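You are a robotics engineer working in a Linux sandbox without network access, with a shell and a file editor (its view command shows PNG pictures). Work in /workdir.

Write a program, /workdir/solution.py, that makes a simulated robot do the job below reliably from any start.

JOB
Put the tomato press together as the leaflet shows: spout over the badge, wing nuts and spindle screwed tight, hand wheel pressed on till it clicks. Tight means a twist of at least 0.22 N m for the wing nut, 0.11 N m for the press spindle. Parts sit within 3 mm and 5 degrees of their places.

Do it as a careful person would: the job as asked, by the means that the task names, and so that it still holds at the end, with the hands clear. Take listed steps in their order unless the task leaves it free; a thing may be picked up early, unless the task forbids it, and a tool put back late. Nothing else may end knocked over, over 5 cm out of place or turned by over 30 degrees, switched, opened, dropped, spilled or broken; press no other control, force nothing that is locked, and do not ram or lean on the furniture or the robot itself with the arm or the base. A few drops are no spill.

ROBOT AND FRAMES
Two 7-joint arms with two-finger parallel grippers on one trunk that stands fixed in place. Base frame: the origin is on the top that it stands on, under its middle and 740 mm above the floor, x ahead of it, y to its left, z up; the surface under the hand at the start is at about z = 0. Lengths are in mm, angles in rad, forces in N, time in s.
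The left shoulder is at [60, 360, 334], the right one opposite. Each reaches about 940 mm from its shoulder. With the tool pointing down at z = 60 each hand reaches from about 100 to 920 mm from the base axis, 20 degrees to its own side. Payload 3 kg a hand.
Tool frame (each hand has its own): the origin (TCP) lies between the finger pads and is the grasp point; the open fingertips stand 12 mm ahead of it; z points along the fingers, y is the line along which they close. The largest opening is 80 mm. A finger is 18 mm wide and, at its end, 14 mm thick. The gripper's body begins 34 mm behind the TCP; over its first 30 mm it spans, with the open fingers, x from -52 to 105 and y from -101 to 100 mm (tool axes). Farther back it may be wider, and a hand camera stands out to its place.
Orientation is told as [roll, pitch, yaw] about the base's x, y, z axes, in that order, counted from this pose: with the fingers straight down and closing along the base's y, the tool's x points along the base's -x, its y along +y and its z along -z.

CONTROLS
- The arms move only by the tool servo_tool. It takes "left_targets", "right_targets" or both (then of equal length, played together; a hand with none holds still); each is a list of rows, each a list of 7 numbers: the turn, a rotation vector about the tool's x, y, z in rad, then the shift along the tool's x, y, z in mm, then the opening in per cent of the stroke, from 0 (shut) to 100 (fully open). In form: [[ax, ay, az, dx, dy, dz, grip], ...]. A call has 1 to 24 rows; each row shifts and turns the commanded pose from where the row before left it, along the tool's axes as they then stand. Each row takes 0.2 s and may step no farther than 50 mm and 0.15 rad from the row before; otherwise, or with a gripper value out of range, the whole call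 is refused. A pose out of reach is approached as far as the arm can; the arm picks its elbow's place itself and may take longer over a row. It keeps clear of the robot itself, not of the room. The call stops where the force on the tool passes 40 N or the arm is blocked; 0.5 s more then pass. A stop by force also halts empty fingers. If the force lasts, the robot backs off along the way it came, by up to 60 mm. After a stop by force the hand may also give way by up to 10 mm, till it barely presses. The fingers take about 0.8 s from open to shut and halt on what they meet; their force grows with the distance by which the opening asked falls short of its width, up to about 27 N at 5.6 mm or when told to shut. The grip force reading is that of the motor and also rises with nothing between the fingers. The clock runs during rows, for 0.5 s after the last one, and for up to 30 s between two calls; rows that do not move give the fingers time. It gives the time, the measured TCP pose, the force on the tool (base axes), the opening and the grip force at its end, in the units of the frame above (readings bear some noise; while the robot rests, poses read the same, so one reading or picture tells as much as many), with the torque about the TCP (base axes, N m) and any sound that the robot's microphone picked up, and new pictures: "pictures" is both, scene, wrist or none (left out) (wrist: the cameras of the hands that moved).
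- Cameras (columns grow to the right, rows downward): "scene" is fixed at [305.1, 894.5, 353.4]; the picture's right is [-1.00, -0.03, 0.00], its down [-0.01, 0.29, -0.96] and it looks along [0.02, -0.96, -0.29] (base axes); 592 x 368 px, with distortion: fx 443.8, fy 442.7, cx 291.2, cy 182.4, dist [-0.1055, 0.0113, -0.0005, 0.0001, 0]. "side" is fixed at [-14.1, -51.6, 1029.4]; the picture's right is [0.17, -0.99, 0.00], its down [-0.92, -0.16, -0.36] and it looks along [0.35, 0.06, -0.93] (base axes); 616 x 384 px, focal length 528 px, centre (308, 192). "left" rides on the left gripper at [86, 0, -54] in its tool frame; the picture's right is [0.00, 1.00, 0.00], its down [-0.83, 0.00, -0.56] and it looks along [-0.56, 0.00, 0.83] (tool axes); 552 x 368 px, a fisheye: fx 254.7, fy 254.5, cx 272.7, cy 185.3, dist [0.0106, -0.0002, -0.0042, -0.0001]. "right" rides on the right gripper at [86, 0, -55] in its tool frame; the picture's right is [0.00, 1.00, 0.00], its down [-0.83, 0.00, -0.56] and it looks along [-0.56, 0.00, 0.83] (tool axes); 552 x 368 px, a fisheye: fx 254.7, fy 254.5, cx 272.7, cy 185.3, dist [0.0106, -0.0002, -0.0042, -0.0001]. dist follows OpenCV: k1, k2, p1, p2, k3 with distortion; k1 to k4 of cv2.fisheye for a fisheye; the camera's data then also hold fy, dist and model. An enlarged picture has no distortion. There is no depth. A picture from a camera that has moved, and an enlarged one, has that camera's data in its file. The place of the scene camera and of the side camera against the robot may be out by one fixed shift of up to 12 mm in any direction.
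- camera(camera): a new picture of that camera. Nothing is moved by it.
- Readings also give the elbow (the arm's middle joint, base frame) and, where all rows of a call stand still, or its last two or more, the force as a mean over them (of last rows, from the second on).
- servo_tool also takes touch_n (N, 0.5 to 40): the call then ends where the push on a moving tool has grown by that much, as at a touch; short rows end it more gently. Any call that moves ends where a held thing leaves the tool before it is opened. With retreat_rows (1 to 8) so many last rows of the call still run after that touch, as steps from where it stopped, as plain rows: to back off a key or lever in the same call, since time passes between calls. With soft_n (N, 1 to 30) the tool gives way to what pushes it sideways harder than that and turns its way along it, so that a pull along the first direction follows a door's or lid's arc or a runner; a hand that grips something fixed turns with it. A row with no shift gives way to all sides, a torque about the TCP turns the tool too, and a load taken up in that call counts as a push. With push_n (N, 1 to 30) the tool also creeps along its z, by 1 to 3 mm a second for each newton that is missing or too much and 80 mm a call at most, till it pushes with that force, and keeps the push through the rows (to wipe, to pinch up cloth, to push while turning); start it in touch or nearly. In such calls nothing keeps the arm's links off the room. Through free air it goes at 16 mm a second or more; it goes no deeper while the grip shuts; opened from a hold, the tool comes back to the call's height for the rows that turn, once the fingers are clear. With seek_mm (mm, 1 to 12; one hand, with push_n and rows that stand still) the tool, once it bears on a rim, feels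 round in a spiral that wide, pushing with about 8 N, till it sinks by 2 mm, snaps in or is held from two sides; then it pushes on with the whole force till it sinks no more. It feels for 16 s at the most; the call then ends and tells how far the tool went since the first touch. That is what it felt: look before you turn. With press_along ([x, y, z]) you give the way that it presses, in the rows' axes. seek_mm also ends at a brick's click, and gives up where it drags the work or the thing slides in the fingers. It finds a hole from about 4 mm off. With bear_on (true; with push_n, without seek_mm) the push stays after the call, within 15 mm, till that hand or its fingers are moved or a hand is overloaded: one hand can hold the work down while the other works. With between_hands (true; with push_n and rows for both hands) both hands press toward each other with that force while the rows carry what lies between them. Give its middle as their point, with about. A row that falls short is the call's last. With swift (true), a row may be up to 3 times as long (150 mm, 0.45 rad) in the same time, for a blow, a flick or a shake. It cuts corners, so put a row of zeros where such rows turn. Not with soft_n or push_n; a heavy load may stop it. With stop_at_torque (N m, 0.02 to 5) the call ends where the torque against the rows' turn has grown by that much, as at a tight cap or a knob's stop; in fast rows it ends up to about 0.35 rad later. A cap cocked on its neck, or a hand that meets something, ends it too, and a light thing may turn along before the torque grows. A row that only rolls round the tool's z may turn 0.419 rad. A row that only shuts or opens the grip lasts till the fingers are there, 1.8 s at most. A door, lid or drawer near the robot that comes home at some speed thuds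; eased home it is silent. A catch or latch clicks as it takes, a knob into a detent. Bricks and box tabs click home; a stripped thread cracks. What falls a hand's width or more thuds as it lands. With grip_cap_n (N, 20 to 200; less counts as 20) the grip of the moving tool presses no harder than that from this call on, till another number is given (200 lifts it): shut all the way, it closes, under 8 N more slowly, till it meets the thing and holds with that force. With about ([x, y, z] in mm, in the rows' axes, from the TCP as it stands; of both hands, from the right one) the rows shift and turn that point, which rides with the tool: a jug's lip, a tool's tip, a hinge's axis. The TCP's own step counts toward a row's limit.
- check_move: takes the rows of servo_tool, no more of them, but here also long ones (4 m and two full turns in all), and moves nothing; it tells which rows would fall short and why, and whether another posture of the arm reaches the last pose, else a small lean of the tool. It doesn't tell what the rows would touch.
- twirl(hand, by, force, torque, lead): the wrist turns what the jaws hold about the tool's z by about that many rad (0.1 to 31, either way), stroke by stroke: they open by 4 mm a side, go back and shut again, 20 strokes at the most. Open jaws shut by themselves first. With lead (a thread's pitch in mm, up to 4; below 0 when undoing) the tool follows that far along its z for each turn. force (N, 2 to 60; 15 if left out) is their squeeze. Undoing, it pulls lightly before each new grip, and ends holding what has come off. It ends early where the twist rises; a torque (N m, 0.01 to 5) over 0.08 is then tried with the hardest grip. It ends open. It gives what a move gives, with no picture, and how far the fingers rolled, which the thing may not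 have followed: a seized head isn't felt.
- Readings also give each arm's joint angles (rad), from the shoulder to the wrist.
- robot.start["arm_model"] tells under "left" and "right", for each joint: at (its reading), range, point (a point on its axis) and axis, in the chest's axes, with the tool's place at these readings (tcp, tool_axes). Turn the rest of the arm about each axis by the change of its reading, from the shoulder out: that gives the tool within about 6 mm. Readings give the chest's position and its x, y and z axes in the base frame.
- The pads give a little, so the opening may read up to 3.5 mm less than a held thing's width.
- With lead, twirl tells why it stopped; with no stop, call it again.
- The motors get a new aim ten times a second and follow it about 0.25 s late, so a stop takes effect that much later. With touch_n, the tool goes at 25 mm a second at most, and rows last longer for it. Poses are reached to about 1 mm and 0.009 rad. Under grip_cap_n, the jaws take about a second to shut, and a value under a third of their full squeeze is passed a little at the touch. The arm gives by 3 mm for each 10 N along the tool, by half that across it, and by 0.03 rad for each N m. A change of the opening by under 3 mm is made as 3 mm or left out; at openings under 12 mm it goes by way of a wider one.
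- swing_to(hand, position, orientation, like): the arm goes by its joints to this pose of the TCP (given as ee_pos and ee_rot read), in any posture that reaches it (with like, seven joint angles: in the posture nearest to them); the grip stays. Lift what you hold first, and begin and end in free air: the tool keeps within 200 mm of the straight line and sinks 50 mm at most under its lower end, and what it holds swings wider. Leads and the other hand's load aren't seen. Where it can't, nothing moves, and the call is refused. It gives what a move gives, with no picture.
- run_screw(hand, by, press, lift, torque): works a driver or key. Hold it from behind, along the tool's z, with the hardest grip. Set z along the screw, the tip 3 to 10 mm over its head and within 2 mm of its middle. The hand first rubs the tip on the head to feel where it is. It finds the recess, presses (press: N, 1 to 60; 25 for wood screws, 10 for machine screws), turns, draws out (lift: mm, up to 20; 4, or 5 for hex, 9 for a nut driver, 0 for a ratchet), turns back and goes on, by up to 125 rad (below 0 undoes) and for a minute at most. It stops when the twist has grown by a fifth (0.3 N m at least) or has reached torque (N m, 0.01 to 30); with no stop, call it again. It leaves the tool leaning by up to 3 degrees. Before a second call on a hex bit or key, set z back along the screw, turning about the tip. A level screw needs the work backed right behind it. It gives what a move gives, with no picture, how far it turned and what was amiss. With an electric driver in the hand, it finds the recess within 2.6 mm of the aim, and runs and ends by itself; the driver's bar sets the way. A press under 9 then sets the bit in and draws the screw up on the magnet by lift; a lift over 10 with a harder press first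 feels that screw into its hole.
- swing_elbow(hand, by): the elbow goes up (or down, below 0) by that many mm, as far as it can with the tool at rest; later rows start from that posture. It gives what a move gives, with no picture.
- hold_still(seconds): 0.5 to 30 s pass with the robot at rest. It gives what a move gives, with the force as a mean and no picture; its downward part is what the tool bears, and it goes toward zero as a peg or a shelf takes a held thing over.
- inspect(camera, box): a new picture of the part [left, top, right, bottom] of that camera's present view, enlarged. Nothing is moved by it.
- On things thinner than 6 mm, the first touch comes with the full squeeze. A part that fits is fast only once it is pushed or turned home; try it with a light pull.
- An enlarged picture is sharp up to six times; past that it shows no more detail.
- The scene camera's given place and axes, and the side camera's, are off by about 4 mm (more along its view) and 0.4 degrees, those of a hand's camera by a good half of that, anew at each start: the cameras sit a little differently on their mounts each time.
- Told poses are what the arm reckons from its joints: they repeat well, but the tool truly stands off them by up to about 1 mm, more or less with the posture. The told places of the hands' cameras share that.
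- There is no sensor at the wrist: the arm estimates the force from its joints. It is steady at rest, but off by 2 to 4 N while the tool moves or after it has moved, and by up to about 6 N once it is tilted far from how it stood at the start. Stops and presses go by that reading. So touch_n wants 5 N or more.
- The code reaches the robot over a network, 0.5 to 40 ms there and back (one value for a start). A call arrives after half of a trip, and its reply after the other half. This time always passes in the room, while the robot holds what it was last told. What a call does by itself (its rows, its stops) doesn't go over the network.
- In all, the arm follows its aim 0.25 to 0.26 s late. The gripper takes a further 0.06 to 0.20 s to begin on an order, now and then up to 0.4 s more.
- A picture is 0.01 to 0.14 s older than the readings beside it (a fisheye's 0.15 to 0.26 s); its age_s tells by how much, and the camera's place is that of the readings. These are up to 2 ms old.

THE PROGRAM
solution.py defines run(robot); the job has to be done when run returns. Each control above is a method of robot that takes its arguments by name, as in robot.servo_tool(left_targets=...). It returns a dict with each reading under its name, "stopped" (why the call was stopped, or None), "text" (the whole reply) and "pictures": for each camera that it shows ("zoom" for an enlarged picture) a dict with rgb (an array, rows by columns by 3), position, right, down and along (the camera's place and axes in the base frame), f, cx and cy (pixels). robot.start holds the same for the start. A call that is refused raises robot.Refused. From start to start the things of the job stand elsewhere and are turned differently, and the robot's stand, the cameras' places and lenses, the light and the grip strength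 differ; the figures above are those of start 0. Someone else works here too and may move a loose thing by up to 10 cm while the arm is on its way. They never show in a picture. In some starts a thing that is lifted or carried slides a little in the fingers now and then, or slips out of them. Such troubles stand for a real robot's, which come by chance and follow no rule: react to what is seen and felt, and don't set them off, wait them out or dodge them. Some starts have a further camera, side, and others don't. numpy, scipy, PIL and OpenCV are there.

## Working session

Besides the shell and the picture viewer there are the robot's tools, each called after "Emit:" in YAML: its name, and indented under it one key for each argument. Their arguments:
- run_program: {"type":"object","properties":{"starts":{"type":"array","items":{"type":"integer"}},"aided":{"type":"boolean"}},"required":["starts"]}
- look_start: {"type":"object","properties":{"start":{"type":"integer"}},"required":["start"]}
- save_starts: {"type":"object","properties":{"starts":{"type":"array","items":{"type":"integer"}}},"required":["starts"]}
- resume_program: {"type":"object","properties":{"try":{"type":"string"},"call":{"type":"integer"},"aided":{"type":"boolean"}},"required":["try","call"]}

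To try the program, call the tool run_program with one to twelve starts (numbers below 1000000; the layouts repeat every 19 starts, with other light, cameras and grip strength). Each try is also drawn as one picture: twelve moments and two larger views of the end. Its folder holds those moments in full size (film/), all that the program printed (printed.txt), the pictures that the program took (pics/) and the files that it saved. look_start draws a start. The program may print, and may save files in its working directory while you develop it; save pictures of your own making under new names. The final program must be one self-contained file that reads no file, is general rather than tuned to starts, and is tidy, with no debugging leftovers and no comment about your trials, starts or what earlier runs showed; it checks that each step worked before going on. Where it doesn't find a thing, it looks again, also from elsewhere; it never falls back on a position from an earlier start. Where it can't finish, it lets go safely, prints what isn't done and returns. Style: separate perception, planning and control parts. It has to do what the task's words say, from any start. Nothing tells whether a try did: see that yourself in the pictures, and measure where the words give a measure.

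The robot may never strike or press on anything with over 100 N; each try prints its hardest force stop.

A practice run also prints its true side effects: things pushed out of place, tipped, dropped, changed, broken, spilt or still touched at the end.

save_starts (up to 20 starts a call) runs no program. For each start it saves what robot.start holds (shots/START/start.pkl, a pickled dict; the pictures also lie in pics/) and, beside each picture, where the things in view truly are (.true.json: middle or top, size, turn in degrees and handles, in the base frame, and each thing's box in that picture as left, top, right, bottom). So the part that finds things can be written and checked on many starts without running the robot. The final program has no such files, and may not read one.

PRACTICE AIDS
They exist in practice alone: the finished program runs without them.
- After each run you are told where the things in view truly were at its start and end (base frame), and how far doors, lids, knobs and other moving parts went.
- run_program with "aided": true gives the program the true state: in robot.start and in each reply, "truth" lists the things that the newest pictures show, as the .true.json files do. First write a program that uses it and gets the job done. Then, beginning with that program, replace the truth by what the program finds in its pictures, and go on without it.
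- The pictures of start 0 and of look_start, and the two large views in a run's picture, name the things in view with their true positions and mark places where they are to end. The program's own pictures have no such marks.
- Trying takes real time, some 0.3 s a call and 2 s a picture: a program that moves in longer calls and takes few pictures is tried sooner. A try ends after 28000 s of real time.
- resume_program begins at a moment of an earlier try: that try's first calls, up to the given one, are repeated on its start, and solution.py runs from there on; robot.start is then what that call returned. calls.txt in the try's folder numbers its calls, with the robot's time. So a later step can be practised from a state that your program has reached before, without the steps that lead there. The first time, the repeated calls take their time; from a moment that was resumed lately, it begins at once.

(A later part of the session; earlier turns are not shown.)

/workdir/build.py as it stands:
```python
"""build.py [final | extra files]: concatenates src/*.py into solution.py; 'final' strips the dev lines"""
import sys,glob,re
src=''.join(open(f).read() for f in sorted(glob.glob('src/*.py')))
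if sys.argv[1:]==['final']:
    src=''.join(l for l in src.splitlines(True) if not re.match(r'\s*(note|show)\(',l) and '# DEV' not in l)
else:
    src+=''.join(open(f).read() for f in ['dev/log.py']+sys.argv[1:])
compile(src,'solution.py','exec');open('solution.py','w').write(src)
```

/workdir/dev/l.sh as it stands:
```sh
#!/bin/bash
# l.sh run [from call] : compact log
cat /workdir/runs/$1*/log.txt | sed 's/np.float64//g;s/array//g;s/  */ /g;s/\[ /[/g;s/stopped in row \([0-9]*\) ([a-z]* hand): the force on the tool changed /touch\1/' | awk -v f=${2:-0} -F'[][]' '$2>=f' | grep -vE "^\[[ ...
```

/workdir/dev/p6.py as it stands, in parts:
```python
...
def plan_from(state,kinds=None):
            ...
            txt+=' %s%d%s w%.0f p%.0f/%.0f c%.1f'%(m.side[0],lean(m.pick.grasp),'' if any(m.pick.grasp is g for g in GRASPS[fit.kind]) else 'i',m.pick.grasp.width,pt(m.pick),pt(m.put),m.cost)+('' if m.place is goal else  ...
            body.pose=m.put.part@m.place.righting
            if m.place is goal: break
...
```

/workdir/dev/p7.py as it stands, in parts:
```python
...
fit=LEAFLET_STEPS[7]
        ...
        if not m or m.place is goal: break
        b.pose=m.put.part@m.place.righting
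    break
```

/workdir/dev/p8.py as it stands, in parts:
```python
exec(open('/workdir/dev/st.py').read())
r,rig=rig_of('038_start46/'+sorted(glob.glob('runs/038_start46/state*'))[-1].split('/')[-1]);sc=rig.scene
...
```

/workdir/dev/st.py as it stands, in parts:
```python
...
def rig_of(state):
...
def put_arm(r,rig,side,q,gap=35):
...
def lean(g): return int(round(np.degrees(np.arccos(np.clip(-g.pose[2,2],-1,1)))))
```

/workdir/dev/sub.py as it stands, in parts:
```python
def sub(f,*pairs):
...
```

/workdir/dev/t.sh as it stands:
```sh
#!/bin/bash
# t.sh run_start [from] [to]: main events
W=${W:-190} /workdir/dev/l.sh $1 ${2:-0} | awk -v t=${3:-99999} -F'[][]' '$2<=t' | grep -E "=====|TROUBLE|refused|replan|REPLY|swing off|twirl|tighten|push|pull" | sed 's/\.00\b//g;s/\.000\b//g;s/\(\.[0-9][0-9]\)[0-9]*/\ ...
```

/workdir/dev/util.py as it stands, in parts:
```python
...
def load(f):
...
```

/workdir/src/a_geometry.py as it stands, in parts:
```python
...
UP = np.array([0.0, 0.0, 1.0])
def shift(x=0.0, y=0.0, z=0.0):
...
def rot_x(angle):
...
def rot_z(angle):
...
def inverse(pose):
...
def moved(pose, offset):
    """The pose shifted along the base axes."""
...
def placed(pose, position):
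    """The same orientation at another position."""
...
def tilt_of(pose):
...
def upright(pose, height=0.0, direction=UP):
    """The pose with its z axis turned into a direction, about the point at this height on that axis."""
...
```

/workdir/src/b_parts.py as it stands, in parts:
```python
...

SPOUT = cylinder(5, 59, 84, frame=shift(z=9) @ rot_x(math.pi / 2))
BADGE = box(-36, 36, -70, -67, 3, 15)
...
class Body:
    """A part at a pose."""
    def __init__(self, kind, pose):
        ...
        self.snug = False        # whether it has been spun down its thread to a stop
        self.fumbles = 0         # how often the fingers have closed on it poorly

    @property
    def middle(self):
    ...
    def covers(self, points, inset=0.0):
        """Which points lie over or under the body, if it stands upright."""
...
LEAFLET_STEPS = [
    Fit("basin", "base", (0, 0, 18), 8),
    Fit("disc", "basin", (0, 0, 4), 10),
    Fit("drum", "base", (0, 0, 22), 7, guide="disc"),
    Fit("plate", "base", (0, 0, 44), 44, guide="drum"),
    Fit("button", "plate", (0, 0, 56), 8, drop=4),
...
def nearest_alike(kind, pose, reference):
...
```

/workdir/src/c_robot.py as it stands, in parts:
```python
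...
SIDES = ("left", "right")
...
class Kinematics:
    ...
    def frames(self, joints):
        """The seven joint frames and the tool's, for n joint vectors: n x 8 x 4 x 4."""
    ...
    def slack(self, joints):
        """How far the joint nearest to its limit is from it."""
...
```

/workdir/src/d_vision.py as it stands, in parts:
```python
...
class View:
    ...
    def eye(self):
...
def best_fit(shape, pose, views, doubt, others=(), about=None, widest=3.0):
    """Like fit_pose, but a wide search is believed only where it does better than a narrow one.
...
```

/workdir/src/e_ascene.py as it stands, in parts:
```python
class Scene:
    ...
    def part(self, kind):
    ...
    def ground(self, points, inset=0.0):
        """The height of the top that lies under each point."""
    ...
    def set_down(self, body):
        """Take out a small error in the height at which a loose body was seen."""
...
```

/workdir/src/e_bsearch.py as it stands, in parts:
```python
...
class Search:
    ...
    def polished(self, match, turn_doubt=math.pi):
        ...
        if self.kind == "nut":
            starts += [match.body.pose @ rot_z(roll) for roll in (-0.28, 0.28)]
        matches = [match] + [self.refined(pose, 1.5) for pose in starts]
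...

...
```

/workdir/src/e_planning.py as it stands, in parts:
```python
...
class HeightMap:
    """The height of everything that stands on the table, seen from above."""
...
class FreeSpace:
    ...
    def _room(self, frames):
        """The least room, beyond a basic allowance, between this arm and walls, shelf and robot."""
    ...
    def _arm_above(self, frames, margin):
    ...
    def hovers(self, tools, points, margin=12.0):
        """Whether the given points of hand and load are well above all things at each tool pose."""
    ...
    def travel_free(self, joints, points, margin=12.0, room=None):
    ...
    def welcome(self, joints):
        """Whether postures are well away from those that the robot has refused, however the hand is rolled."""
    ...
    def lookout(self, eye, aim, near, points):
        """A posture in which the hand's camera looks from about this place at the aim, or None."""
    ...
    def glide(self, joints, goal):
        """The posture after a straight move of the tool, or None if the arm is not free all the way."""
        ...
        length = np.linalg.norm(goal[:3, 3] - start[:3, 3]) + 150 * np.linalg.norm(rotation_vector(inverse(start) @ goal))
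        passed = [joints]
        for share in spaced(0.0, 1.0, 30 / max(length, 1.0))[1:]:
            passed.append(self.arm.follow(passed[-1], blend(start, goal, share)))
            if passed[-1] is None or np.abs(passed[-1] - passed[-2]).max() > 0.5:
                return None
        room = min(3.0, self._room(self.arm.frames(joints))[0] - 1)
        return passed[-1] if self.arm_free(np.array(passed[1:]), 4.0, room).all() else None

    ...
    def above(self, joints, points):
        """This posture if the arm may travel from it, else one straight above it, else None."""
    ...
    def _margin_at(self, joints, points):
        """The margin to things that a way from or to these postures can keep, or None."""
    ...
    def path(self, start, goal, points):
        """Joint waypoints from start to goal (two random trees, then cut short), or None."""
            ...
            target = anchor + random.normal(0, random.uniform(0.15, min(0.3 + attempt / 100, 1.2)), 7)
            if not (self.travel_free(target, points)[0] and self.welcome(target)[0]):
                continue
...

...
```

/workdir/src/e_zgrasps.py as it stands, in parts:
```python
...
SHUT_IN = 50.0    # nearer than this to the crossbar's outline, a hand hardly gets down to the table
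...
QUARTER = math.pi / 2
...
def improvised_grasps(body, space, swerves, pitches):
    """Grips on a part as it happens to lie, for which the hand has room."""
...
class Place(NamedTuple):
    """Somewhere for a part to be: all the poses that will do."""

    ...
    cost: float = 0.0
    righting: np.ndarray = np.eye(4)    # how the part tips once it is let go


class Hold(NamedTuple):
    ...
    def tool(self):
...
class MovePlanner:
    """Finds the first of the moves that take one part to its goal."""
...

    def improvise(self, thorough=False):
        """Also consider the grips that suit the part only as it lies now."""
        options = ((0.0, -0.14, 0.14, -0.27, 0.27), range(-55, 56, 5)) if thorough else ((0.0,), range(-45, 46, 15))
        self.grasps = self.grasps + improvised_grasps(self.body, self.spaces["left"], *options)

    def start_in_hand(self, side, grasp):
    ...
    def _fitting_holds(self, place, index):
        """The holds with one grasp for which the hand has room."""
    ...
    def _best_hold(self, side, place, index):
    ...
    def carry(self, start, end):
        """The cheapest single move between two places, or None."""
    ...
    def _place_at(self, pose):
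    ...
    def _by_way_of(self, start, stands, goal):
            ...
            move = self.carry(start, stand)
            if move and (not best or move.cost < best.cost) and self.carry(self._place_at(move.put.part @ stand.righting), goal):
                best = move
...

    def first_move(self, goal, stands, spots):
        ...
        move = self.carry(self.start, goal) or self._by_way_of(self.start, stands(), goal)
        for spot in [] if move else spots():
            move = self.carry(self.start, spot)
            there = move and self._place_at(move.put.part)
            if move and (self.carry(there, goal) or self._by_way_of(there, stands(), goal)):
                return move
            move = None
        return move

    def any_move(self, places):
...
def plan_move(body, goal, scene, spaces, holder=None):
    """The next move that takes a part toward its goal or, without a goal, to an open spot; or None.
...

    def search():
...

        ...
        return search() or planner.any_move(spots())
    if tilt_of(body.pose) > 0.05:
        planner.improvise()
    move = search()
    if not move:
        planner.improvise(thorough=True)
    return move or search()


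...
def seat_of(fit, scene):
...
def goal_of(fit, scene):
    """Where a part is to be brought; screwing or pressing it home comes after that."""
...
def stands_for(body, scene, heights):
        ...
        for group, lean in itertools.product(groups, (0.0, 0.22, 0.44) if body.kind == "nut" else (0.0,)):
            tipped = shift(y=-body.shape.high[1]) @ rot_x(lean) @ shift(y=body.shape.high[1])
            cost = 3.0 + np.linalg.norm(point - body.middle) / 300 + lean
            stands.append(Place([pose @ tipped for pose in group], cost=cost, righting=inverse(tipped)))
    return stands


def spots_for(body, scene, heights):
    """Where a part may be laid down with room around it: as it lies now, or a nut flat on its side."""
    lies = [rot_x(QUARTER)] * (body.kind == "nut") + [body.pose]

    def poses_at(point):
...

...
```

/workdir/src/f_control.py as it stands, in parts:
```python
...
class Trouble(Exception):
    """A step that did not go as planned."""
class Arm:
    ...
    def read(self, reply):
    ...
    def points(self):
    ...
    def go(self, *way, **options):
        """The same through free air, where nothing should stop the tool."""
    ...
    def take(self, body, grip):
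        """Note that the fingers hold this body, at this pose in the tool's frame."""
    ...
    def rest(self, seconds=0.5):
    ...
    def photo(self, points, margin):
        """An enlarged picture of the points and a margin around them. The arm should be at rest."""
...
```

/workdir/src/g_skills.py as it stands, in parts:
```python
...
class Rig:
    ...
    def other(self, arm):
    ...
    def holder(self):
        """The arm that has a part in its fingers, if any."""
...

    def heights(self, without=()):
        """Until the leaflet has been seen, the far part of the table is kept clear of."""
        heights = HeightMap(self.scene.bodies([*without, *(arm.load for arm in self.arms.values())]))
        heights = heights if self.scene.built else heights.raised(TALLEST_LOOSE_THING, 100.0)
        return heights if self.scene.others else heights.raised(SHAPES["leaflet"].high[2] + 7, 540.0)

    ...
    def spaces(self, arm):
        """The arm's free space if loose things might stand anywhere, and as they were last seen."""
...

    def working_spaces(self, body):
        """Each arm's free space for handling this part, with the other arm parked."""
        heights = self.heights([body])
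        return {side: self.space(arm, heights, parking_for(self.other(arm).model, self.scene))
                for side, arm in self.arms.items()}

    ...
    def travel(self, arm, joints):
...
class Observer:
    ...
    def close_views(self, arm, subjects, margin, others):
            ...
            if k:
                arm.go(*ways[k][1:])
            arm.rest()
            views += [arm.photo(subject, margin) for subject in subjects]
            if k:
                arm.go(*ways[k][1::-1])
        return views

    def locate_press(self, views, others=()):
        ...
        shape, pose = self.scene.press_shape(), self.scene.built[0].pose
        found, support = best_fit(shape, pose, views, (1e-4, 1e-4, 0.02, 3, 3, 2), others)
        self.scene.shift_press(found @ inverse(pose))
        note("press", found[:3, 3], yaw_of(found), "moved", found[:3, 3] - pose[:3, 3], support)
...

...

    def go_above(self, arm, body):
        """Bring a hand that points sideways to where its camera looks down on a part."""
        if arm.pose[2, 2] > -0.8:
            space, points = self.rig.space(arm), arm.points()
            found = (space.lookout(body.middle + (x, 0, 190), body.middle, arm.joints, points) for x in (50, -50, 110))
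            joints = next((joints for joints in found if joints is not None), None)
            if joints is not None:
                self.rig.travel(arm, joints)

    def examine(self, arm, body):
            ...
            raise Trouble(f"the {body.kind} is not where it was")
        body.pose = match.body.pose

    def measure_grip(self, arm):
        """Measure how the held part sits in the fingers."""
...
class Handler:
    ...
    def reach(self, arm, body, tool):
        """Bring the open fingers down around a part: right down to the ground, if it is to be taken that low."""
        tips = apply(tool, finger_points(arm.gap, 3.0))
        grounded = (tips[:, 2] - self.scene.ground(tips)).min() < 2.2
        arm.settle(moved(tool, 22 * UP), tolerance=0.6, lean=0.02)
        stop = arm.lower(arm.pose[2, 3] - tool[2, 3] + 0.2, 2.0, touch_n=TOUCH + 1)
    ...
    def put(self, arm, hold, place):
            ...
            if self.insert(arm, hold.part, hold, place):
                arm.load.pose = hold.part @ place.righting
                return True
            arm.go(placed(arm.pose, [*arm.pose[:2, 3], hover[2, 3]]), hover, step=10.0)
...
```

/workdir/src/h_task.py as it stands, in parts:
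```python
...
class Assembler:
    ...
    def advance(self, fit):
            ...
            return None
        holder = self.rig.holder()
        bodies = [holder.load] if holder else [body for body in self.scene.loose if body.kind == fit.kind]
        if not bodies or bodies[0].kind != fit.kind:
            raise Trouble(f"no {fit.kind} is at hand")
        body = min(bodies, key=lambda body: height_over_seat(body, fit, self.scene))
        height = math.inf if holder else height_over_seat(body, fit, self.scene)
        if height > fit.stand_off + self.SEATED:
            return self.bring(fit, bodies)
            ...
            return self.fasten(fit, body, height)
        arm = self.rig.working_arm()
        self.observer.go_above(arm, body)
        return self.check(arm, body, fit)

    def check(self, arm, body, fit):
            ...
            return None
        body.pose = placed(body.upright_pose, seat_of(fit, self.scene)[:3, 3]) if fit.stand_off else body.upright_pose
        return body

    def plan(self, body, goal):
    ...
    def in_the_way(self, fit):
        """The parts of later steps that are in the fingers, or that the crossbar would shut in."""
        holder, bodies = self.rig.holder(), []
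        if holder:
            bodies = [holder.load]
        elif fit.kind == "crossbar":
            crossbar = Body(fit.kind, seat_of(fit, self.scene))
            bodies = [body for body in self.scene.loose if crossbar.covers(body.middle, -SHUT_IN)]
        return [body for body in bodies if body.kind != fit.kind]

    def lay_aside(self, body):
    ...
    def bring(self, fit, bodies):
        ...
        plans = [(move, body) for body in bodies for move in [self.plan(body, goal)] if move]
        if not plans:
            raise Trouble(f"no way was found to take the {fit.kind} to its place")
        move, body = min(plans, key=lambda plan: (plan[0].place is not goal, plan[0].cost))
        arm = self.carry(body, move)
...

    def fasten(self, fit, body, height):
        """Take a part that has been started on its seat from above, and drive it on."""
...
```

```bash
cd /workdir && cat > dev/p9.py <<'E'
exec(open('/workdir/dev/st.py').read())
r,rig=rig_of('038_start55/state_0443*');sc=rig.scene
arm=put_arm(r,rig,'right',[0.75,-0.04,0.13,2.68,0.45,0.30,2.09],40.4)
b=min([b for b in sc.loose if b.kind=='nut'],key=lambda b:-b.middle[1])
w=min([b for b in sc.loose if b.kind=='washer'],key=lambda b:-b.middle[1]);w.pose=shift(485,-239,0)
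arm.take(b,inverse(moved(arm.pose,-144*UP))@b.pose)
S=rig.spaces(arm);P=arm.points()
print(arm.pose[:3,3],rig.arms['left'].joints)
for s in S:
    fr=arm.model.frames(arm.joints)
    print('above',s.above(arm.joints,P),'hov',s.hovers([arm.pose],P),'margin',s._margin_at(arm.joints,P),'room',s._room(fr),s._arm_above(fr,7))
    for l in (10,30,50,90): print(l,s.hovers([moved(arm.pose,l*UP)],P,13.),s.glide(arm.joints,moved(arm.pose,l*UP)))
A=Assembler.__new__(Assembler);A.scene=sc;A.rig=rig
m=A.plan(b,None);print(m.put.hover,m.put.joints,m.put.part[:3,3])
top=S[0].above(m.put.hover,P);print(top)
for s in S:
    t=time.time();print(s.path(arm.joints,m.put.hover if top is None else top,P),time.time()-t)
E
python3 dev/p9.py; grep -n "def best_fit" -A22 src/d_vision.py; grep -n "def fit_pose" -A42 src/d_vision.py
```

```text
[356.50 -18.25 169.63] [-0.60 -0.75  0.00  2.35  0.00  1.54  0.00]
above None hov [False] margin None room [72.63] [ True]
10 [False] None
30 [False] None
50 [ True] None
90 [ True] None
above None hov [ True] margin None room [72.63] [ True]
10 [ True] None
30 [ True] None
50 [ True] None
90 [ True] None
[0.16 0.36 0.08 2.32 0.15 0.80 0.14] [0.16 0.48 0.08 2.30 0.16 0.71 0.12] [ 474.60 -239.41    7.97]
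[0.16 0.05 0.08 2.28 0.14 1.16 0.17]
None 0.0026471614837646484
None 0.002427816390991211
207:def best_fit(shape, pose, views, doubt, others=(), about=None, widest=3.0):
208-    """Like fit_pose, but a wide search is believed only where it does better than a narrow one.
209-    Also gives the share of the edges that the pictures confirm."""
210-    best = pose, -1.0
211-    for first in reversed(range(NARROWING.index(widest), len(NARROWING) - 1)):
212-        found = fit_pose(shape, pose, views, NARROWING[first:], doubt, others, about)
213-        support = edge_support(shape, found, views, others, 0.3)
214-        best = (found, support) if support > best[1] + 0.005 else best
215-    return best
216-
217-
218-def held_pose(shape, taken, last, view, downs):
219-    """The pose of a held part in the tool's frame, from a picture in that frame, and how well it fits.
220-    Since it was taken, or last seen, it may have swung between the pads or slid where it has been down."""
221-    about = apply(inverse(taken), (0, 0, 4))
222-    slides = np.c_[np.zeros((len(downs), 3)), np.multiply(downs, (1, 0, 1))]
223-    doubt = np.diag(np.square((0.012, 0.04, 0.012, 0.35, 0.3, 0.35))) + 4.0 * slides.T @ slides / len(slides)
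224-    best = best_fit(shape, taken, [view], doubt, about=about)
225-    other = best if last is taken else best_fit(shape, last, [view], doubt, about=about)
226-    best = other if other[1] > best[1] + 0.03 else best
227-    if best[1] < 0.6:
228-        starts = [shift(*far * slides.mean(0)[3:]) @ shift(x, 0, 4) @ rot_y(pitch) @ shift(z=-4) @ taken
229-                  for far, x, pitch in itertools.product((0, 4, 8), (-3, 0, 3), (-0.3, 0, 0.3))]
165:def fit_pose(shape, pose, views, spreads=(3.0, 1.5, 0.7, 0.35), doubt=FREE, others=(), about=None):
166-    """The pose near the given one at which the shape's edges lie on those of the pictures.
167-    doubt: how far the pose may be off, as turns and shifts (base axes) of a point of the shape;
168-    or their covariance."""
169-    prior, total = np.linalg.inv(doubt if np.ndim(doubt) == 2 else np.diag(np.square(doubt))), np.zeros(6)
170-    size_doubt = 0.45 / np.median(shape.high - shape.low)
171-    for spread in spreads:
172-        edges = [visible_edges(shape, pose, view, others) for view in views]
173-        for _ in range(5):
174-            pivot = apply(pose, shape.middle if about is None else about)
175-            matrix, vector = prior.copy(), -prior @ total
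176-            for view, seen in zip(views, edges):
177-                sight = apply(pose, shape.middle) - view.eye
178-                a, b = discount_size(*edge_equations(view, pose, seen, spread, pivot), sight,
179-                                     size_doubt * np.linalg.norm(sight))
180-                matrix, vector = matrix + a, vector + b
181-            twist = 1.3 * np.linalg.solve(matrix, vector)
182-            pose, total = nudged(pose, twist, pivot), total + twist
183-            if np.linalg.norm(twist[3:]) + shape.reach * np.linalg.norm(twist[:3]) < 0.04 * spread:
184-                break
185-    return pose
186-
187-
188-def confirmed_edges(shape, pose, views, others=(), tolerance=0.5):
189-    """0 to 1 for each of the shape's visible edge points: how well the pictures confirm it."""
190-    values = [np.zeros(0)]
191-    for view in views:
192-        points, tangents = visible_edges(shape, pose, view, others)
193-        if len(points) >= 4:
194-            values.append(match_edges(view, apply(pose, points), tangents @ pose[:3, :3].T, tolerance)[2])
195-    return np.concatenate(values)
196-
197-
198-def edge_support(shape, pose, views, others=(), tolerance=0.5):
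199-    """0 to 1: the share of the shape's visible edges that the pictures confirm."""
200-    values = confirmed_edges(shape, pose, views, others, tolerance)
201-    return float(values.sum() / (len(values) + 4))
202-
203-
204-NARROWING = (3.0, 1.5, 0.7, 0.35)
205-
206-
207-def best_fit(shape, pose, views, doubt, others=(), about=None, widest=3.0):
```

```bash
cd /workdir && cp -r src bak/src_04 && cat > /tmp/e5.py <<'E'
exec(open('dev/sub.py').read())
# joint limits: a posture that the robot has taken up itself is never too near a limit
sub('src/e_planning.py',
'''        return self._arm_above(frames, margin) & (self.arm.slack(joints) > 0.02) \\
            & (self._room(frames) > (margin if room is None else room))
''','''        return self._arm_above(frames, margin) & (self._room(frames) > (margin if room is None else room))
''',
'''            if passed[-1] is None or np.abs(passed[-1] - passed[-2]).max() > 0.5:
                return None
''','''            if passed[-1] is None or np.abs(passed[-1] - passed[-2]).max() > 0.5 or self.arm.slack(passed[-1]) < slack:
                return None
''',
'''        passed = [joints]
        for share''','''        passed, slack = [joints], min(0.02, self.arm.slack(joints) - 0.03)
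        for share''',
'''            if not (self.travel_free(target, points)[0] and self.welcome(target)[0]):''',
'''            if not (self.arm.slack(target) > 0.05 and self.travel_free(target, points)[0] and self.welcome(target)[0]):''')
sub('src/b_parts.py',
'''        self.fumbles = 0         # how often the fingers have closed on it poorly
''','''        self.fumbles = 0         # how often the fingers have closed on it poorly
        self.moves = 0           # how often it has been set down
''',
'''SPOUT = cylinder''','''NUT_ROLL = 0.28    # a nut that lies on its side rolls this far, until one wing is on the ground

SPOUT = cylinder''')
sub('src/e_bsearch.py','for roll in (-0.28, 0.28)]','for roll in (-NUT_ROLL, NUT_ROLL)]')
sub('src/e_zgrasps.py',
'''    righting: np.ndarray = np.eye(4)    # how the part tips once it is let go
''','''    foot: np.ndarray = None    # where the part comes to stand, if it is set down leaning

    def at_rest(self, pose):
        return pose if self.foot is None else placed(upright(pose), self.foot)
''',
'''    def improvise(self, thorough=False):
        """Also consider the grips that suit the part only as it lies now."""
        options = ((0.0, -0.14, 0.14, -0.27, 0.27), range(-55, 56, 5)) if thorough else ((0.0,), range(-45, 46, 15))
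        self.grasps = self.grasps + improvised_grasps(self.body, self.spaces["left"], *options)
''','''    def improvise(self, pose, thorough=False):
        """Also consider the grips that suit the part only as it lies at this pose."""
        if thorough or tilt_of(pose) > 0.05:
            options = ((0.0, -0.14, 0.14, -0.27, 0.27), range(-55, 56, 5)) if thorough else ((0.0,), range(-45, 46, 15))
            known = np.array([grasp.pose for grasp in self.grasps])
            self.grasps = self.grasps + [
                grasp for grasp in improvised_grasps(Body(self.body.kind, pose), self.spaces["left"], *options)
                if np.abs((known - grasp.pose) * (20, 20, 20, 1)).max((1, 2)).min() > 0.5]
''',
'''self.carry(self._place_at(move.put.part @ stand.righting), goal):''','''self.carry(self._place_at(stand.at_rest(move.put.part)), goal):''',
'''            there = move and self._place_at(move.put.part)
            if move and (self.carry(there, goal) or self._by_way_of(there, stands(), goal)):
                return move
            move = None
        return move
''','''            if move:
                self.improvise(move.put.part)
                there = self._place_at(move.put.part)
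                if self.carry(there, goal) or self._by_way_of(there, stands(), goal):
                    return move
        return None
''',
'''        for spot in [] if move else spots():
''','''        if move:
            return move
        for spot in spots():
''',
'''    if tilt_of(body.pose) > 0.05:
        planner.improvise()
    move = search()
    if not move:
        planner.improvise(thorough=True)
    return move or search()
''','''    planner.improvise(body.pose)
    move = search() if body.moves < 4 else None
    if not move:
        planner.improvise(body.pose, thorough=True)
    return move or search()
''',
'''            tipped = shift(y=-body.shape.high[1]) @ rot_x(lean) @ shift(y=body.shape.high[1])
            cost = 3.0 + np.linalg.norm(point - body.middle) / 300 + lean
            stands.append(Place([pose @ tipped for pose in group], cost=cost, righting=inverse(tipped)))
''','''            edge = shift(y=body.shape.high[1])
            tips = [rot_z(roll) @ inverse(edge) @ rot_x(lean) @ edge @ rot_z(-roll)
                    for roll in ((0.0, -NUT_ROLL, NUT_ROLL) if lean else (0.0,))]
            cost = 3.0 + np.linalg.norm(point - body.middle) / 300 + lean
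            stands.append(Place([pose @ tip for pose in group for tip in tips], cost=cost, foot=point))
''',
'''as it lies now, or a nut flat on its side."""
    lies = [rot_x(QUARTER)] * (body.kind == "nut") + [body.pose]
''','''as it lies now, or a nut on its side."""
    lies = [rot_x(QUARTER) @ rot_z(roll) for roll in (-NUT_ROLL, NUT_ROLL) if body.kind == "nut"] + [body.pose]
''')
sub('src/g_skills.py',
'''    def heights(self, without=()):
        """Until the leaflet has been seen, the far part of the table is kept clear of."""
        heights = HeightMap(self.scene.bodies([*without, *(arm.load for arm in self.arms.values())]))
''','''    def heights(self, without=(), besides=()):
        """Until the leaflet has been seen, the far part of the table is kept clear of."""
        heights = HeightMap([*self.scene.bodies([*without, *(arm.load for arm in self.arms.values())]), *besides])
''',
'''    def working_spaces(self, body):
        """Each arm's free space for handling this part, with the other arm parked."""
        heights = self.heights([body])
''','''    def working_spaces(self, body, besides=()):
        """Each arm's free space for handling this part, with the other arm parked."""
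        heights = self.heights([body], besides)
''',
'''            if k:
                arm.go(*ways[k][1:])
            arm.rest()
            views += [arm.photo(subject, margin) for subject in subjects]
            if k:
                arm.go(*ways[k][1::-1])
''','''            if k and arm.move(*ways[k][1:]):
                raise Trouble(f"the {arm.side} hand was stopped on its way to a look")
            arm.rest()
            views += [arm.photo(subject, margin) for subject in subjects]
            if k:
                arm.go(*ways[k][1::-1])
''',
'''        found, support = best_fit(shape, pose, views, (1e-4, 1e-4, 0.02, 3, 3, 2), others)
''','''        found, support = best_fit(shape, moved(pose, -pose[2, 3] * UP), views, (1e-4, 1e-4, 0.02, 3, 3, 0.02), others)
''',
'''right down to the ground, if it is to be taken that low."""''','''right down to the ground, if a thin one lies there."""''',
'''        grounded = (tips[:, 2] - self.scene.ground(tips)).min() < 2.2
''','''        grounded = body.kind in ("nut", "washer") and (tips[:, 2] - self.scene.ground(tips)).min() < 2.2
''',
'''                arm.load.pose = hold.part @ place.righting
''','''                arm.load.pose, arm.load.moves = place.at_rest(hold.part), arm.load.moves + 1
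''')
sub('src/h_task.py',
'''        body.pose = placed(body.upright_pose, seat_of(fit, self.scene)[:3, 3]) if fit.stand_off else body.upright_pose
        return body
''','''        seat = seat_of(fit, self.scene)
        body.pose = placed(body.upright_pose, [*(body.upright_pose if fit.guide else seat)[:2, 3], seat[2, 3]])
        if fit.kind == "crossbar":
            body.pose = nearest_alike(fit.kind, seat, body.pose)
        return body
''',
'''        holder, bodies = self.rig.holder(), []
        if holder:
            bodies = [holder.load]
        elif fit.kind == "crossbar":
            crossbar = Body(fit.kind, seat_of(fit, self.scene))
            bodies = [body for body in self.scene.loose if crossbar.covers(body.middle, -SHUT_IN)]
        return [body for body in bodies if body.kind != fit.kind]
''','''        holder = self.rig.holder()
        if holder or fit.kind != "crossbar":
            return [holder.load] if holder and holder.load.kind != fit.kind else []
        crossbar = Body(fit.kind, seat_of(fit, self.scene))
        return [body for body in self.scene.loose if body.kind != fit.kind and crossbar.covers(body.middle, -SHUT_IN)
                and not plan_move(body, None, self.scene, self.rig.working_spaces(body, [crossbar]))]
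''')
sub('dev/p6.py','body.pose=m.put.part@m.place.righting','body.pose=m.place.at_rest(m.put.part)')
sub('dev/p7.py','b.pose=m.put.part@m.place.righting','b.pose=m.place.at_rest(m.put.part)')
E
python3 /tmp/e5.py && python3 build.py && python3 dev/p9.py | tail -2 | cut -c1-200; python3 dev/p7.py | cut -c1-150;  dev/par.sh dev/p6.py "nut found/21 038_start46/state_0572* 038_start48/state_0670* found/23 found/25" "nut 038_start57/state_0806* found/35 found/26 found/28 found/30" | cut -c1-200
```

```text
None 0.0029714107513427734
[array([ 0.50, -0.48,  0.56,  2.76,  0.44,  1.24,  0.79])] 0.010229825973510742
crossbar [('nut', array([352.20, -15.66,   9.02]))] [328.01 111.11  78.50]
('right', np.float64(8.604842620562216), array([ 474.60, -239.86,    7.87]), np.float64(90.0), np.float32(41.203316)) 0.7021939754486084
[array([ 475.00, -240.00]), array([ 475.00, -240.00]), array([ 180.00, -105.00]), array([ 180.00, -105.00]), array([ 180.00, -105.00]), array([180.00,
('right', np.float64(9.474197220557787), array([ 484.61, -239.22,    3.36]), np.float64(25.210142985756246), np.float32(40.700897))
('right', np.float64(1.0860349368793445), array([329.77, 193.10, 154.60]), np.float64(0.0), 41.5)
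found/21 13s 
   nut(217,-310 t91 r-1): r47i w41 p45/22 c9.6>(304,-249 t25) l0 w42 p0/0 c1.5 +l0.3 +r2.4
   nut(346,-298 t92 r17): l77i w41 p15/52 c12.3>(394,-205 t25)(10s) r0 w42 p0/0 c2.6 +r1.0 +l1.4
038_start46/state_0572* 10s 
   nut(208,-200 t88 r12): l88i w11 p0/29 c3.0>(429,-154 t90) r60i w41 p30/35 c8.5>(439,-154 t25) r0 w42 p0/0 c0.4 +r0.5 +l2.9
   nut(270,-199 t0 r0): l0 w42 p0/0 c2.2 +r0.3 +l4.1
038_start48/state_0670* 5s 
   nut(295,-142 t89 r0): r60i w41 p30/34 c7.5>(304,-148 t25) l0 w42 p0/0 c0.8 +l0.3 +r3.0
   nut(282,-268 t89 r0): l75i w41 p15/50 c9.8>(305,-238 t25) l0 w42 p0/0 c2.1 +r0.7 +l3.5
found/23 5s 
   nut(226,-172 t85 r1): l55i w41 p30/42 c9.1>(305,-155 t12) l0 w42 p0/0 c1.8 +r0.8 +r2.3
   nut(309,-250 t86 r-2): l62 w42 p25/37 c8.2>(305,-245 t25) l0 w42 p0/0 c2.1 +r0.3 +l3.7
found/25 9s 
   nut(231,-348 t82 r-2): r38i w41 p45/25 c6.8>(349,-345 t12) l0 w42 p0/0 c2.1 +l0.3 +r3.8
   nut(437,-434 t87 r2): r90i w11 p15/33 c2.8>(429,-300 t90) r60i w41 p30/35 c8.2>(439,-300 t25) r0 w42 p0/0 c1.1 +l0.6 +r2.0
038_start57/state_0806* 30s 
   nut(235,-293 t89 r16): l90i w11 p30/2 c3.7>(305,-260 t90)(12s) r60i w41 p30/35 c9.7>(304,-250 t25) l0 w42 p0/0 c1.2 +l0.6 +r2.1
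   nut(210,-334 t92 r-15): l90i w11 p15/14 c4.5>(305,-260 t90)(13s) r60i w41 p30/35 c9.7>(304,-250 t25) l0 w42 p0/0 c1.2 +r0.3 +l3.5
found/35 62s 
   nut(224,-58 t130 r-1): r120i w41 p10/33 c8.3>(450,-199 t90)(57s) r75i w41 p15/50 c9.4>(439,-289 t25) r0 w42 p0/0 c0.5 +r0.2 +l2.6
   nut(237,-214 t86 r0): r41i w41 p45/29 c7.4>(305,-244 t12) r0 w42 p0/0 c2.8 +r0.8 +r4.5
found/26 4s 
   nut(418,-137 t85 r-3): l56i w41 p30/30 c8.9>(440,-154 t25) r0 w42 p0/0 c0.4 +r0.4 +l2.9
   nut(314,-149 t87 r3): l57i w41 p30/32 c7.9>(304,-155 t25) l0 w42 p0/0 c3.1 +r0.3 +l4.1
found/28 43s 
   nut(245,-315 t88 r0): l88i w11 p15/2 c3.9>(429,-209 t90)(20s) r90i w41 p0/65 c12.9>(260,195 t25) r0 w42 p0/0 c0.9 +r0.2 +l3.5
   nut(290,-360 t91 r2): l90 w42 p3/65 c10.8>(439,284 t25)(14s) l0 w42 p0/0 c1.0 +r1.1 +r1.9
found/30 6s 
   nut(221,-162 t90 r18): r60i w40 p30/35 c10.4>(349,-149 t25) r0 w42 p0/0 c1.8 +r0.8 +r3.6
   nut(176,-132 t91 r17): r46i w41 p45/34 c9.7>(215,-149 t12) l0 w42 p0/0 c1.3 +l0.8 +r2.3
```

```bash
cd /workdir && W=150 dev/t.sh 038_start48 0 620 | cut -c1-130; W=170 dev/t.sh 038_start46 0 600 | cut -c1-130; grep -h "CHECK" runs/038_start4[68]/log.txt | sed 's/  */ /g;s/\(\.[0-9]\)[0-9]*/\1/g' | cut -c1-60 | paste - - 
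```

```text
[56] ===== basin left [402.15 460.32 21] 0.25 10 1.33 [324.34 113.04 18] 0 22 22 0
[112] ===== disc left [257.86 464.88 18.85] 30.00 23.60 5.17 [350 436.40 8] 0 35.60 35.60 0
[149] ===== disc left [350 436.40 19.15] 0.25 23.60 2.22 [325.72 112.27 22.64] 0 35.60 35.60 0
[216] ===== drum left [410.84 332.78 41] 0.25 3 0.35 [325.72 112.28 20.63] 0 15 15 0
[239] ===== drum left held 0.81 4 0.12 [325.72 112.28 20.63] 0 4 16 0
[271] ===== plate right [259.88 344.47 40] 15.00 23.60 1.75 [326.74 112.53 42.23] 0 35.60 35.60 0
[325] TROUBLE no way was found to take the button to its place
[357] ===== button left [207.08 -204.35 12.22] 88.20 24.02 7.50 [323.97 112.98 101.37] 0 31.02 36.02 4
[405] ===== sleeve right [361.13 -48.45 63] 0.25 20 1.20 [309.12 32.38 16.39] 0 32 32 0
[439] ===== sleeve right held 0.98 19.20 0.16 [310.38 32.67 17.94] 0 19.20 31.20 0
[472] ===== sleeve right [360.91 -103.60 63] 0.25 20 1.60 [341.64 193.32 16.86] 0 32 32 0
[525] ===== crossbar right [430.96 -148.51 20] 0.25 32 0.22 [323.72 113.12 125.85] 0 44 44 0
[576] ===== washer left [270.68 -43.46 17.50] 0.25 22 1.28 [309.52 30.87 143.77] 0 34 34 0
[56] ===== basin left [401.01 408.91 21] 0.25 10 1.50 [285.99 64.91 18] 0 22 22 0
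[108] ===== disc left [256.72 413.91 18.85] 45.00 23.60 2.25 [286.15 65.19 21.06] 0 35.60 35.60 0
[163] ===== drum left [405.81 244.45 41] 0.25 3 0.16 [285.91 64.44 20.77] 0 15 15 0
[220] ===== plate right [269.97 259.54 40] 0.25 23.60 1.01 [287.15 65.73 42.99] 0 35.60 35.60 0
[280] ===== button left [336.52 -268.11 14.90] 0.25 24 1.61 [286.82 65.46 99.43] 0 36 36 0
[324] ===== sleeve left [360.25 -99.44 63] 0.25 20 1.26 [286.20 -16.64 16.95] 0 32 32 0
[377] ===== sleeve right [360.49 -154.30 63] 0.25 20 1.72 [286.29 147.40 17.36] 0 32 32 0
[431] ===== crossbar right [430.16 -199.37 20] 0.25 32 0.18 [286.57 64.86 127.17] 0 44 44 0
[484] ===== washer left [270.11 -95.02 17.50] 15.00 22 1.79 [286.62 -16.74 143.97] 0 34 34 5
[530] ===== washer left [270.11 -144.59 17.50] 15.00 22 2.63 [288.61 147.17 143.51] 0 34 34 5
[572] ===== nut left [270.31 -199.71 18.10] 0.25 41.50 1.63 [286.82 -16.48 154.90] 0 53.50 53.50 0
[108] CHECK basin [0.1 0.0 0.3] 0.0 0.3	[163] CHECK disc [ 0.4 -0.0 -0.0] 1.4 -0.0
[220] CHECK drum [-0.4 0.5 -0.0] -0.5 -0.0	[280] CHECK plate [ 0.0 -0.0 -0.3] 2.1 -0.2
[324] CHECK button [ 0.1 -0.1 0.2] -2.4 0.2	[377] CHECK sleeve [ 0.3 -0.1 0.8] -1.2 0.8
[431] CHECK sleeve [-1.1 -1.3 1.6] 1.2 1.6	[484] CHECK crossbar [-0.1 -0.1 -0.6] 3.1 -0.6
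[530] CHECK washer [-0.5 0.0 -0.5] -2.2 -0.5	[572] CHECK washer [ 1.1 0.6 -0.8] -1.8 -0.8
[627] CHECK nut [-0.1 0.0 -0.6] 2.7 -0.5	[683] CHECK nut [ 0.1 0.0 -0.4] -1.1 -0.4
[112] CHECK basin [0.0 1.3 0.7] -0.0 0.6	[216] CHECK disc [-0.5 0.4 -0.0] 0.5 -0.0
[271] CHECK drum [-0.3 1.9 0.6] 0.0 0.6	[325] CHECK plate [ 0.1 -0.2 1.3] -2.5 1.3
[405] CHECK button [ 0.4 -0.2 -0.3] -2.9 -0.3	[472] CHECK sleeve [0.6 0.0 0.8] -2.2 0.8
[525] CHECK sleeve [0.0 0.3 1.9] 1.4 1.9	[576] CHECK crossbar [-0.6 0.2 -0.1] 3.1 -0.1
[622] CHECK washer [-0.2 0.6 -0.6] 1.5 -0.6	[670] CHECK washer [ 0.2 0.0 -0.6] 2.6 -0.6
[780] CHECK nut [0.1 0.0 3.3] 0.4 3.3	[808] CHECK nut [ 0.0 -0.0 -0.5] 0.2 -0.5
[866] CHECK nut [-0.6 -0.0 -0.1] -0.5 -0.1	
```

```bash
cd /workdir && cat > dev/p10.py <<'E'
exec(open('/workdir/dev/st.py').read())
r,rig=rig_of(sys.argv[1]);sc=rig.scene
fit=LEAFLET_STEPS[len(sc.built)-1];goal=goal_of(fit,sc)
for b in [b for b in sc.loose if b.kind==fit.kind]:
    print(b.pose,[x.middle for x in sc.boards]);sp=rig.working_spaces(b)
    for th in (False,True):
        P=MovePlanner(b,sp);n=len(P.grasps);P.improvise(b.pose,th)
        L=[]
        for i,g in enumerate(P.grasps):
            if not P._fitting_holds(P.start,i): continue
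            h=P._fitting_holds(P.start,i)[0]
            L.append('%s%d p%.0f w%.0f c%.1f %s'%('i'*(i>=n),lean(g),np.degrees(np.arccos(-h.tool[2,2])),g.width,g.cost,''.join(s[0] for s in SIDES if P._best_hold(s,P.start,i))))
        print(len(P.grasps)-n,len(L),L[:24])
    t=time.time();m=plan_move(b,goal,sc,sp);print(m and (m.side,m.cost,m.put.part[:3,3],lean(m.pick.grasp)),time.time()-t)
E
python3 dev/p10.py '038_start48/state_0325*' | cut -c1-700
```

```text
[[   1.00    0.00   -0.00  209.49]
 [   0.00   -1.00   -0.00 -204.51]
 [  -0.00    0.00   -1.00   14.00]
 [   0.00    0.00    0.00    1.00]] [array([345.04, 385.42,   4.00]), array([ 340.84, -148.60,   21.00])]
20 10 ['i150 p30 w24 c1.4 lr', 'i165 p15 w24 c1.2 ', 'i165 p15 w24 c1.2 ', 'i165 p15 w24 c1.2 ', 'i165 p15 w24 c1.2 ', 'i150 p30 w24 c1.4 lr', 'i150 p30 w24 c1.4 lr', 'i150 p30 w24 c1.4 ', 'i135 p45 w24 c1.5 ', 'i135 p45 w24 c1.5 lr']
297 265 ['i140 p40 w24 c2.1 ', 'i145 p35 w24 c1.4 lr', 'i145 p35 w24 c1.5 ', 'i150 p30 w24 c1.4 lr', 'i155 p25 w24 c1.3 ', 'i155 p25 w24 c1.3 ', 'i160 p20 w24 c1.2 ', 'i160 p20 w24 c1.2 ', 'i165 p15 w24 c1.2 ', 'i165 p15 w24 c1.2 ', 'i170 p10 w24 c1.1 ', 'i170 p10 w24 c1.1 ', 'i170 p10 w24 c1.1 ', 'i170 p10 w24 c1.1 ', 'i165 p15 w24 c1.2 ', 'i165 p15 w24 c1.2 ', 'i160 p20 w24 c1.2 ', 'i160 p20 w24 c1.3 l', 'i160 p20 w24 c1.2 ', 'i160 p20 w24 c1.3 l', 'i155 p25 w24 c1.3 lr', 'i155 p25 w24 c1.3 lr', 'i150 p30 w24 c1.4 lr', 'i150 p30 w24 c1.4 lr']
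None 140.78947114944458
```

```bash
cd /workdir && cat > /tmp/e6.py <<'E'
exec(open('dev/sub.py').read())
sub('src/b_parts.py',
'''        self.moves = 0           # how often it has been set down
''','''        self.moves = 0           # how often it has been set down
        self.examined = False    # whether it has been seen from close by
''')
sub('src/e_zgrasps.py',
'''    move = search() if body.moves < 4 else None
    if not move:
        planner.improvise(body.pose, thorough=True)
    return move or search()
''','''    move = search() if body.moves < 4 else None
    if move or not body.examined and goal:
        return move
    planner.improvise(body.pose, thorough=True)
    return search()
''',
'''as it lies now, or a nut on its side."""
    lies = [rot_x(QUARTER) @ rot_z(roll) for roll in (-NUT_ROLL, NUT_ROLL) if body.kind == "nut"] + [body.pose]
''','''as it lies now, or on its side if it may be stood up from there."""
    rolls = (-NUT_ROLL, NUT_ROLL) if body.kind == "nut" else (0,) if body.kind == "button" and body.pose[2, 2] < -0.5 else ()
    lies = [rot_x(QUARTER) @ rot_z(roll) for roll in rolls] + [body.pose]
''')
sub('src/g_skills.py',
'''    def go_above(self, arm, body):
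        """Bring a hand that points sideways to where its camera looks down on a part."""
        if arm.pose[2, 2] > -0.8:
            space, points = self.rig.space(arm), arm.points()
            found = (space.lookout(body.middle + (x, 0, 190), body.middle, arm.joints, points) for x in (50, -50, 110))
            joints = next((joints for joints in found if joints is not None), None)
            if joints is not None:
                self.rig.travel(arm, joints)
''','''    def go_above(self, body):
        """The arm whose camera looks down on a part from close by. If none does, one is brought there."""
        arm = self.rig.working_arm()
        if arm.pose[2, 2] < -0.8 and np.linalg.norm(arm.pose[:3, 3] - body.middle) < 160 or self.rig.holder():
            return arm
        spaces = self.rig.working_spaces(body, [body])
        for height, x, side in itertools.product((190, 270), (50, -50, 110), (arm.side, self.rig.other(arm).side)):
            looker = self.rig.arms[side]
            joints = spaces[side].lookout(body.middle + (x, 0, height), body.middle, looker.joints, looker.points())
            if joints is not None:
                self.rig.travel(self.rig.take_turn(side), joints)
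                return looker
        return arm
''',
'''        body.pose = match.body.pose

    def measure_grip''','''        body.pose, body.examined = match.body.pose, True

    def measure_grip''')
sub('src/h_task.py',
'''        arm = self.rig.working_arm()
        self.observer.go_above(arm, body)
        return self.check(arm, body, fit)
''','''        return self.check(self.observer.go_above(body), body, fit)
''',
'''        if not plans:
            raise Trouble(f"no way was found to take the {fit.kind} to its place")
''','''        if not plans:
            return self.look_closer(bodies)
''',
'''    def fasten(self, fit, body, height):''','''    def look_closer(self, bodies):
        """No grip was found on these parts; perhaps one of them lies otherwise than it seemed from afar."""
        body = next((body for body in bodies if not body.examined), None)
        if not body:
            raise Trouble(f"no way was found to take the {bodies[0].kind} to its place")
        self.observer.examine(self.observer.go_above(body), body)
        self.scene.set_down(body)

    def fasten(self, fit, body, height):''')
E
python3 /tmp/e6.py; python3 build.py; cat > dev/p11.py <<'E'
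exec(open('/workdir/dev/st.py').read())
r,rig=rig_of('038_start48/state_0325*');sc=rig.scene
O=Observer(rig)
for b in sc.loose:
    t=time.time();a=O.go_above(b);print(b.kind,b.middle,a.side,a.pose[:3,3]-b.middle,a.pose[2,2],time.time()-t)
b=[b for b in sc.loose if b.kind=='button'][0];b.pose=moved(b.pose,(-30,0,0));goal=goal_of(LEAFLET_STEPS[4],sc)
for k in range(3):
    t=time.time();m=plan_move(b,goal,sc,rig.working_spaces(b));print(m and (m.side,m.cost,m.put.part[:3,3],tilt_of(m.put.part),lean(m.pick.grasp)),time.time()-t)
    if not m or m.place is goal: break
    b.pose=m.put.part
E
python3 dev/p11.py | sed 's/np.float64//g'
```

```text
crossbar [ 431.53 -148.41   20.00] left [-26.88   0.00 123.66] -0.9885795440883778 0.5242338180541992
wheel [ 360.93 -254.02   20.55] left [-26.72  17.44 124.56] -0.9784250694526337 0.2566084861755371
sleeve [361.31 -48.38  63.00] left [-26.96  -0.01 123.65] -0.9886001460466076 0.25583624839782715
sleeve [ 361.32 -103.49   63.00] left [-26.97  55.10 123.65] -0.9886001460466076 0.0005838871002197266
washer [270.77 -93.97  17.50] left [-26.88   0.00 123.66] -0.9885795481844057 0.23389315605163574
washer [270.85 -43.58  17.50] left [-26.95 -50.39 123.66] -0.9885795481844057 0.0006463527679443359
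spindle [ 234.33 -134.40   19.79] left [  9.56  40.43 121.37] -0.9885795481844057 0.0005025863647460938
button [ 209.67 -204.51    6.90] left [ 68.33   0.07 100.70] -0.8710685337877823 0.25496530532836914
nut [ 296.20 -142.34   15.97] left [-18.21 -62.10  91.63] -0.8710685337877823 0.0006229877471923828
nut [ 282.64 -268.77   16.06] left [-4.64 64.33 91.55] -0.8710685337877823 0.0004858970642089844
None 32.14316272735596
```

```bash
cd /workdir && cat > dev/p11.py <<'E'
exec(open('/workdir/dev/st.py').read())
r,rig=rig_of('038_start48/state_0325*');sc=rig.scene
b=[b for b in sc.loose if b.kind=='button'][0];b.pose=placed(b.pose,(330,350,22));goal=goal_of(LEAFLET_STEPS[4],sc)
sp=rig.working_spaces(b);P=MovePlanner(b,sp);P.improvise(b.pose);S=spots_for(b,sc,sp['left'].heights)
for s in S[:8]: print(s.poses[0][:3,3],tilt_of(s.poses[0]),[lean(g) for i,g in enumerate(P.grasps) if P._fitting_holds(P.start,i) and P._fitting_holds(s,i)])
for k in range(3):
    t=time.time();m=plan_move(b,goal,sc,rig.working_spaces(b));print(m and (m.side,m.cost,m.put.part[:3,3],tilt_of(m.put.part),lean(m.pick.grasp)),time.time()-t)
    if not m or m.place is goal: break
    b.pose=m.put.part
E
python3 dev/p11.py | sed 's/np.float64//g'
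```

```text
[342.90 301.22  19.91] 1.5707963267948966 [150]
[350.17 294.30  19.91] 1.5707963267948966 []
[357.10 301.57  19.91] 1.5707963267948966 [150]
[349.83 308.50  19.91] 1.5707963267948966 [150]
[350.03 301.23  22.00] 3.1415924627618206 [165, 165, 165, 165, 150, 150, 150, 150, 135, 135, 135, 135, 150, 150, 150, 150, 165, 165, 165, 165, 180, 180, 180, 180, 165, 165, 165, 165]
[350.17 301.43  22.00] 3.141592462180912 [165, 165, 165, 165, 180, 180, 180, 180, 165, 165, 165, 165, 150, 150, 150, 150, 135, 135, 165, 165, 165, 165, 150, 150, 150, 150, 135, 135]
[349.97 301.57  22.00] 3.1415924627618206 [135, 135, 150, 150, 150, 150, 165, 165, 165, 165, 165, 165, 165, 165, 180, 180, 180, 180, 165, 165, 165, 165, 150, 150, 150, 150, 135, 135]
[349.83 301.37  22.00] 3.1415924627618206 [135, 135, 150, 150, 150, 150, 165, 165, 165, 165, 180, 180, 180, 180, 165, 165, 165, 165, 135, 135, 150, 150, 150, 150, 165, 165, 165, 165]
('left', (5.306397248042771), array([349.83, 398.50,  19.91]), 1.5707963267948966, 150) 18.99449920654297
('left', (3.0441562238633257), array([324.75, 112.23,  99.26]), 0.0, 62) 1.6616413593292236
```

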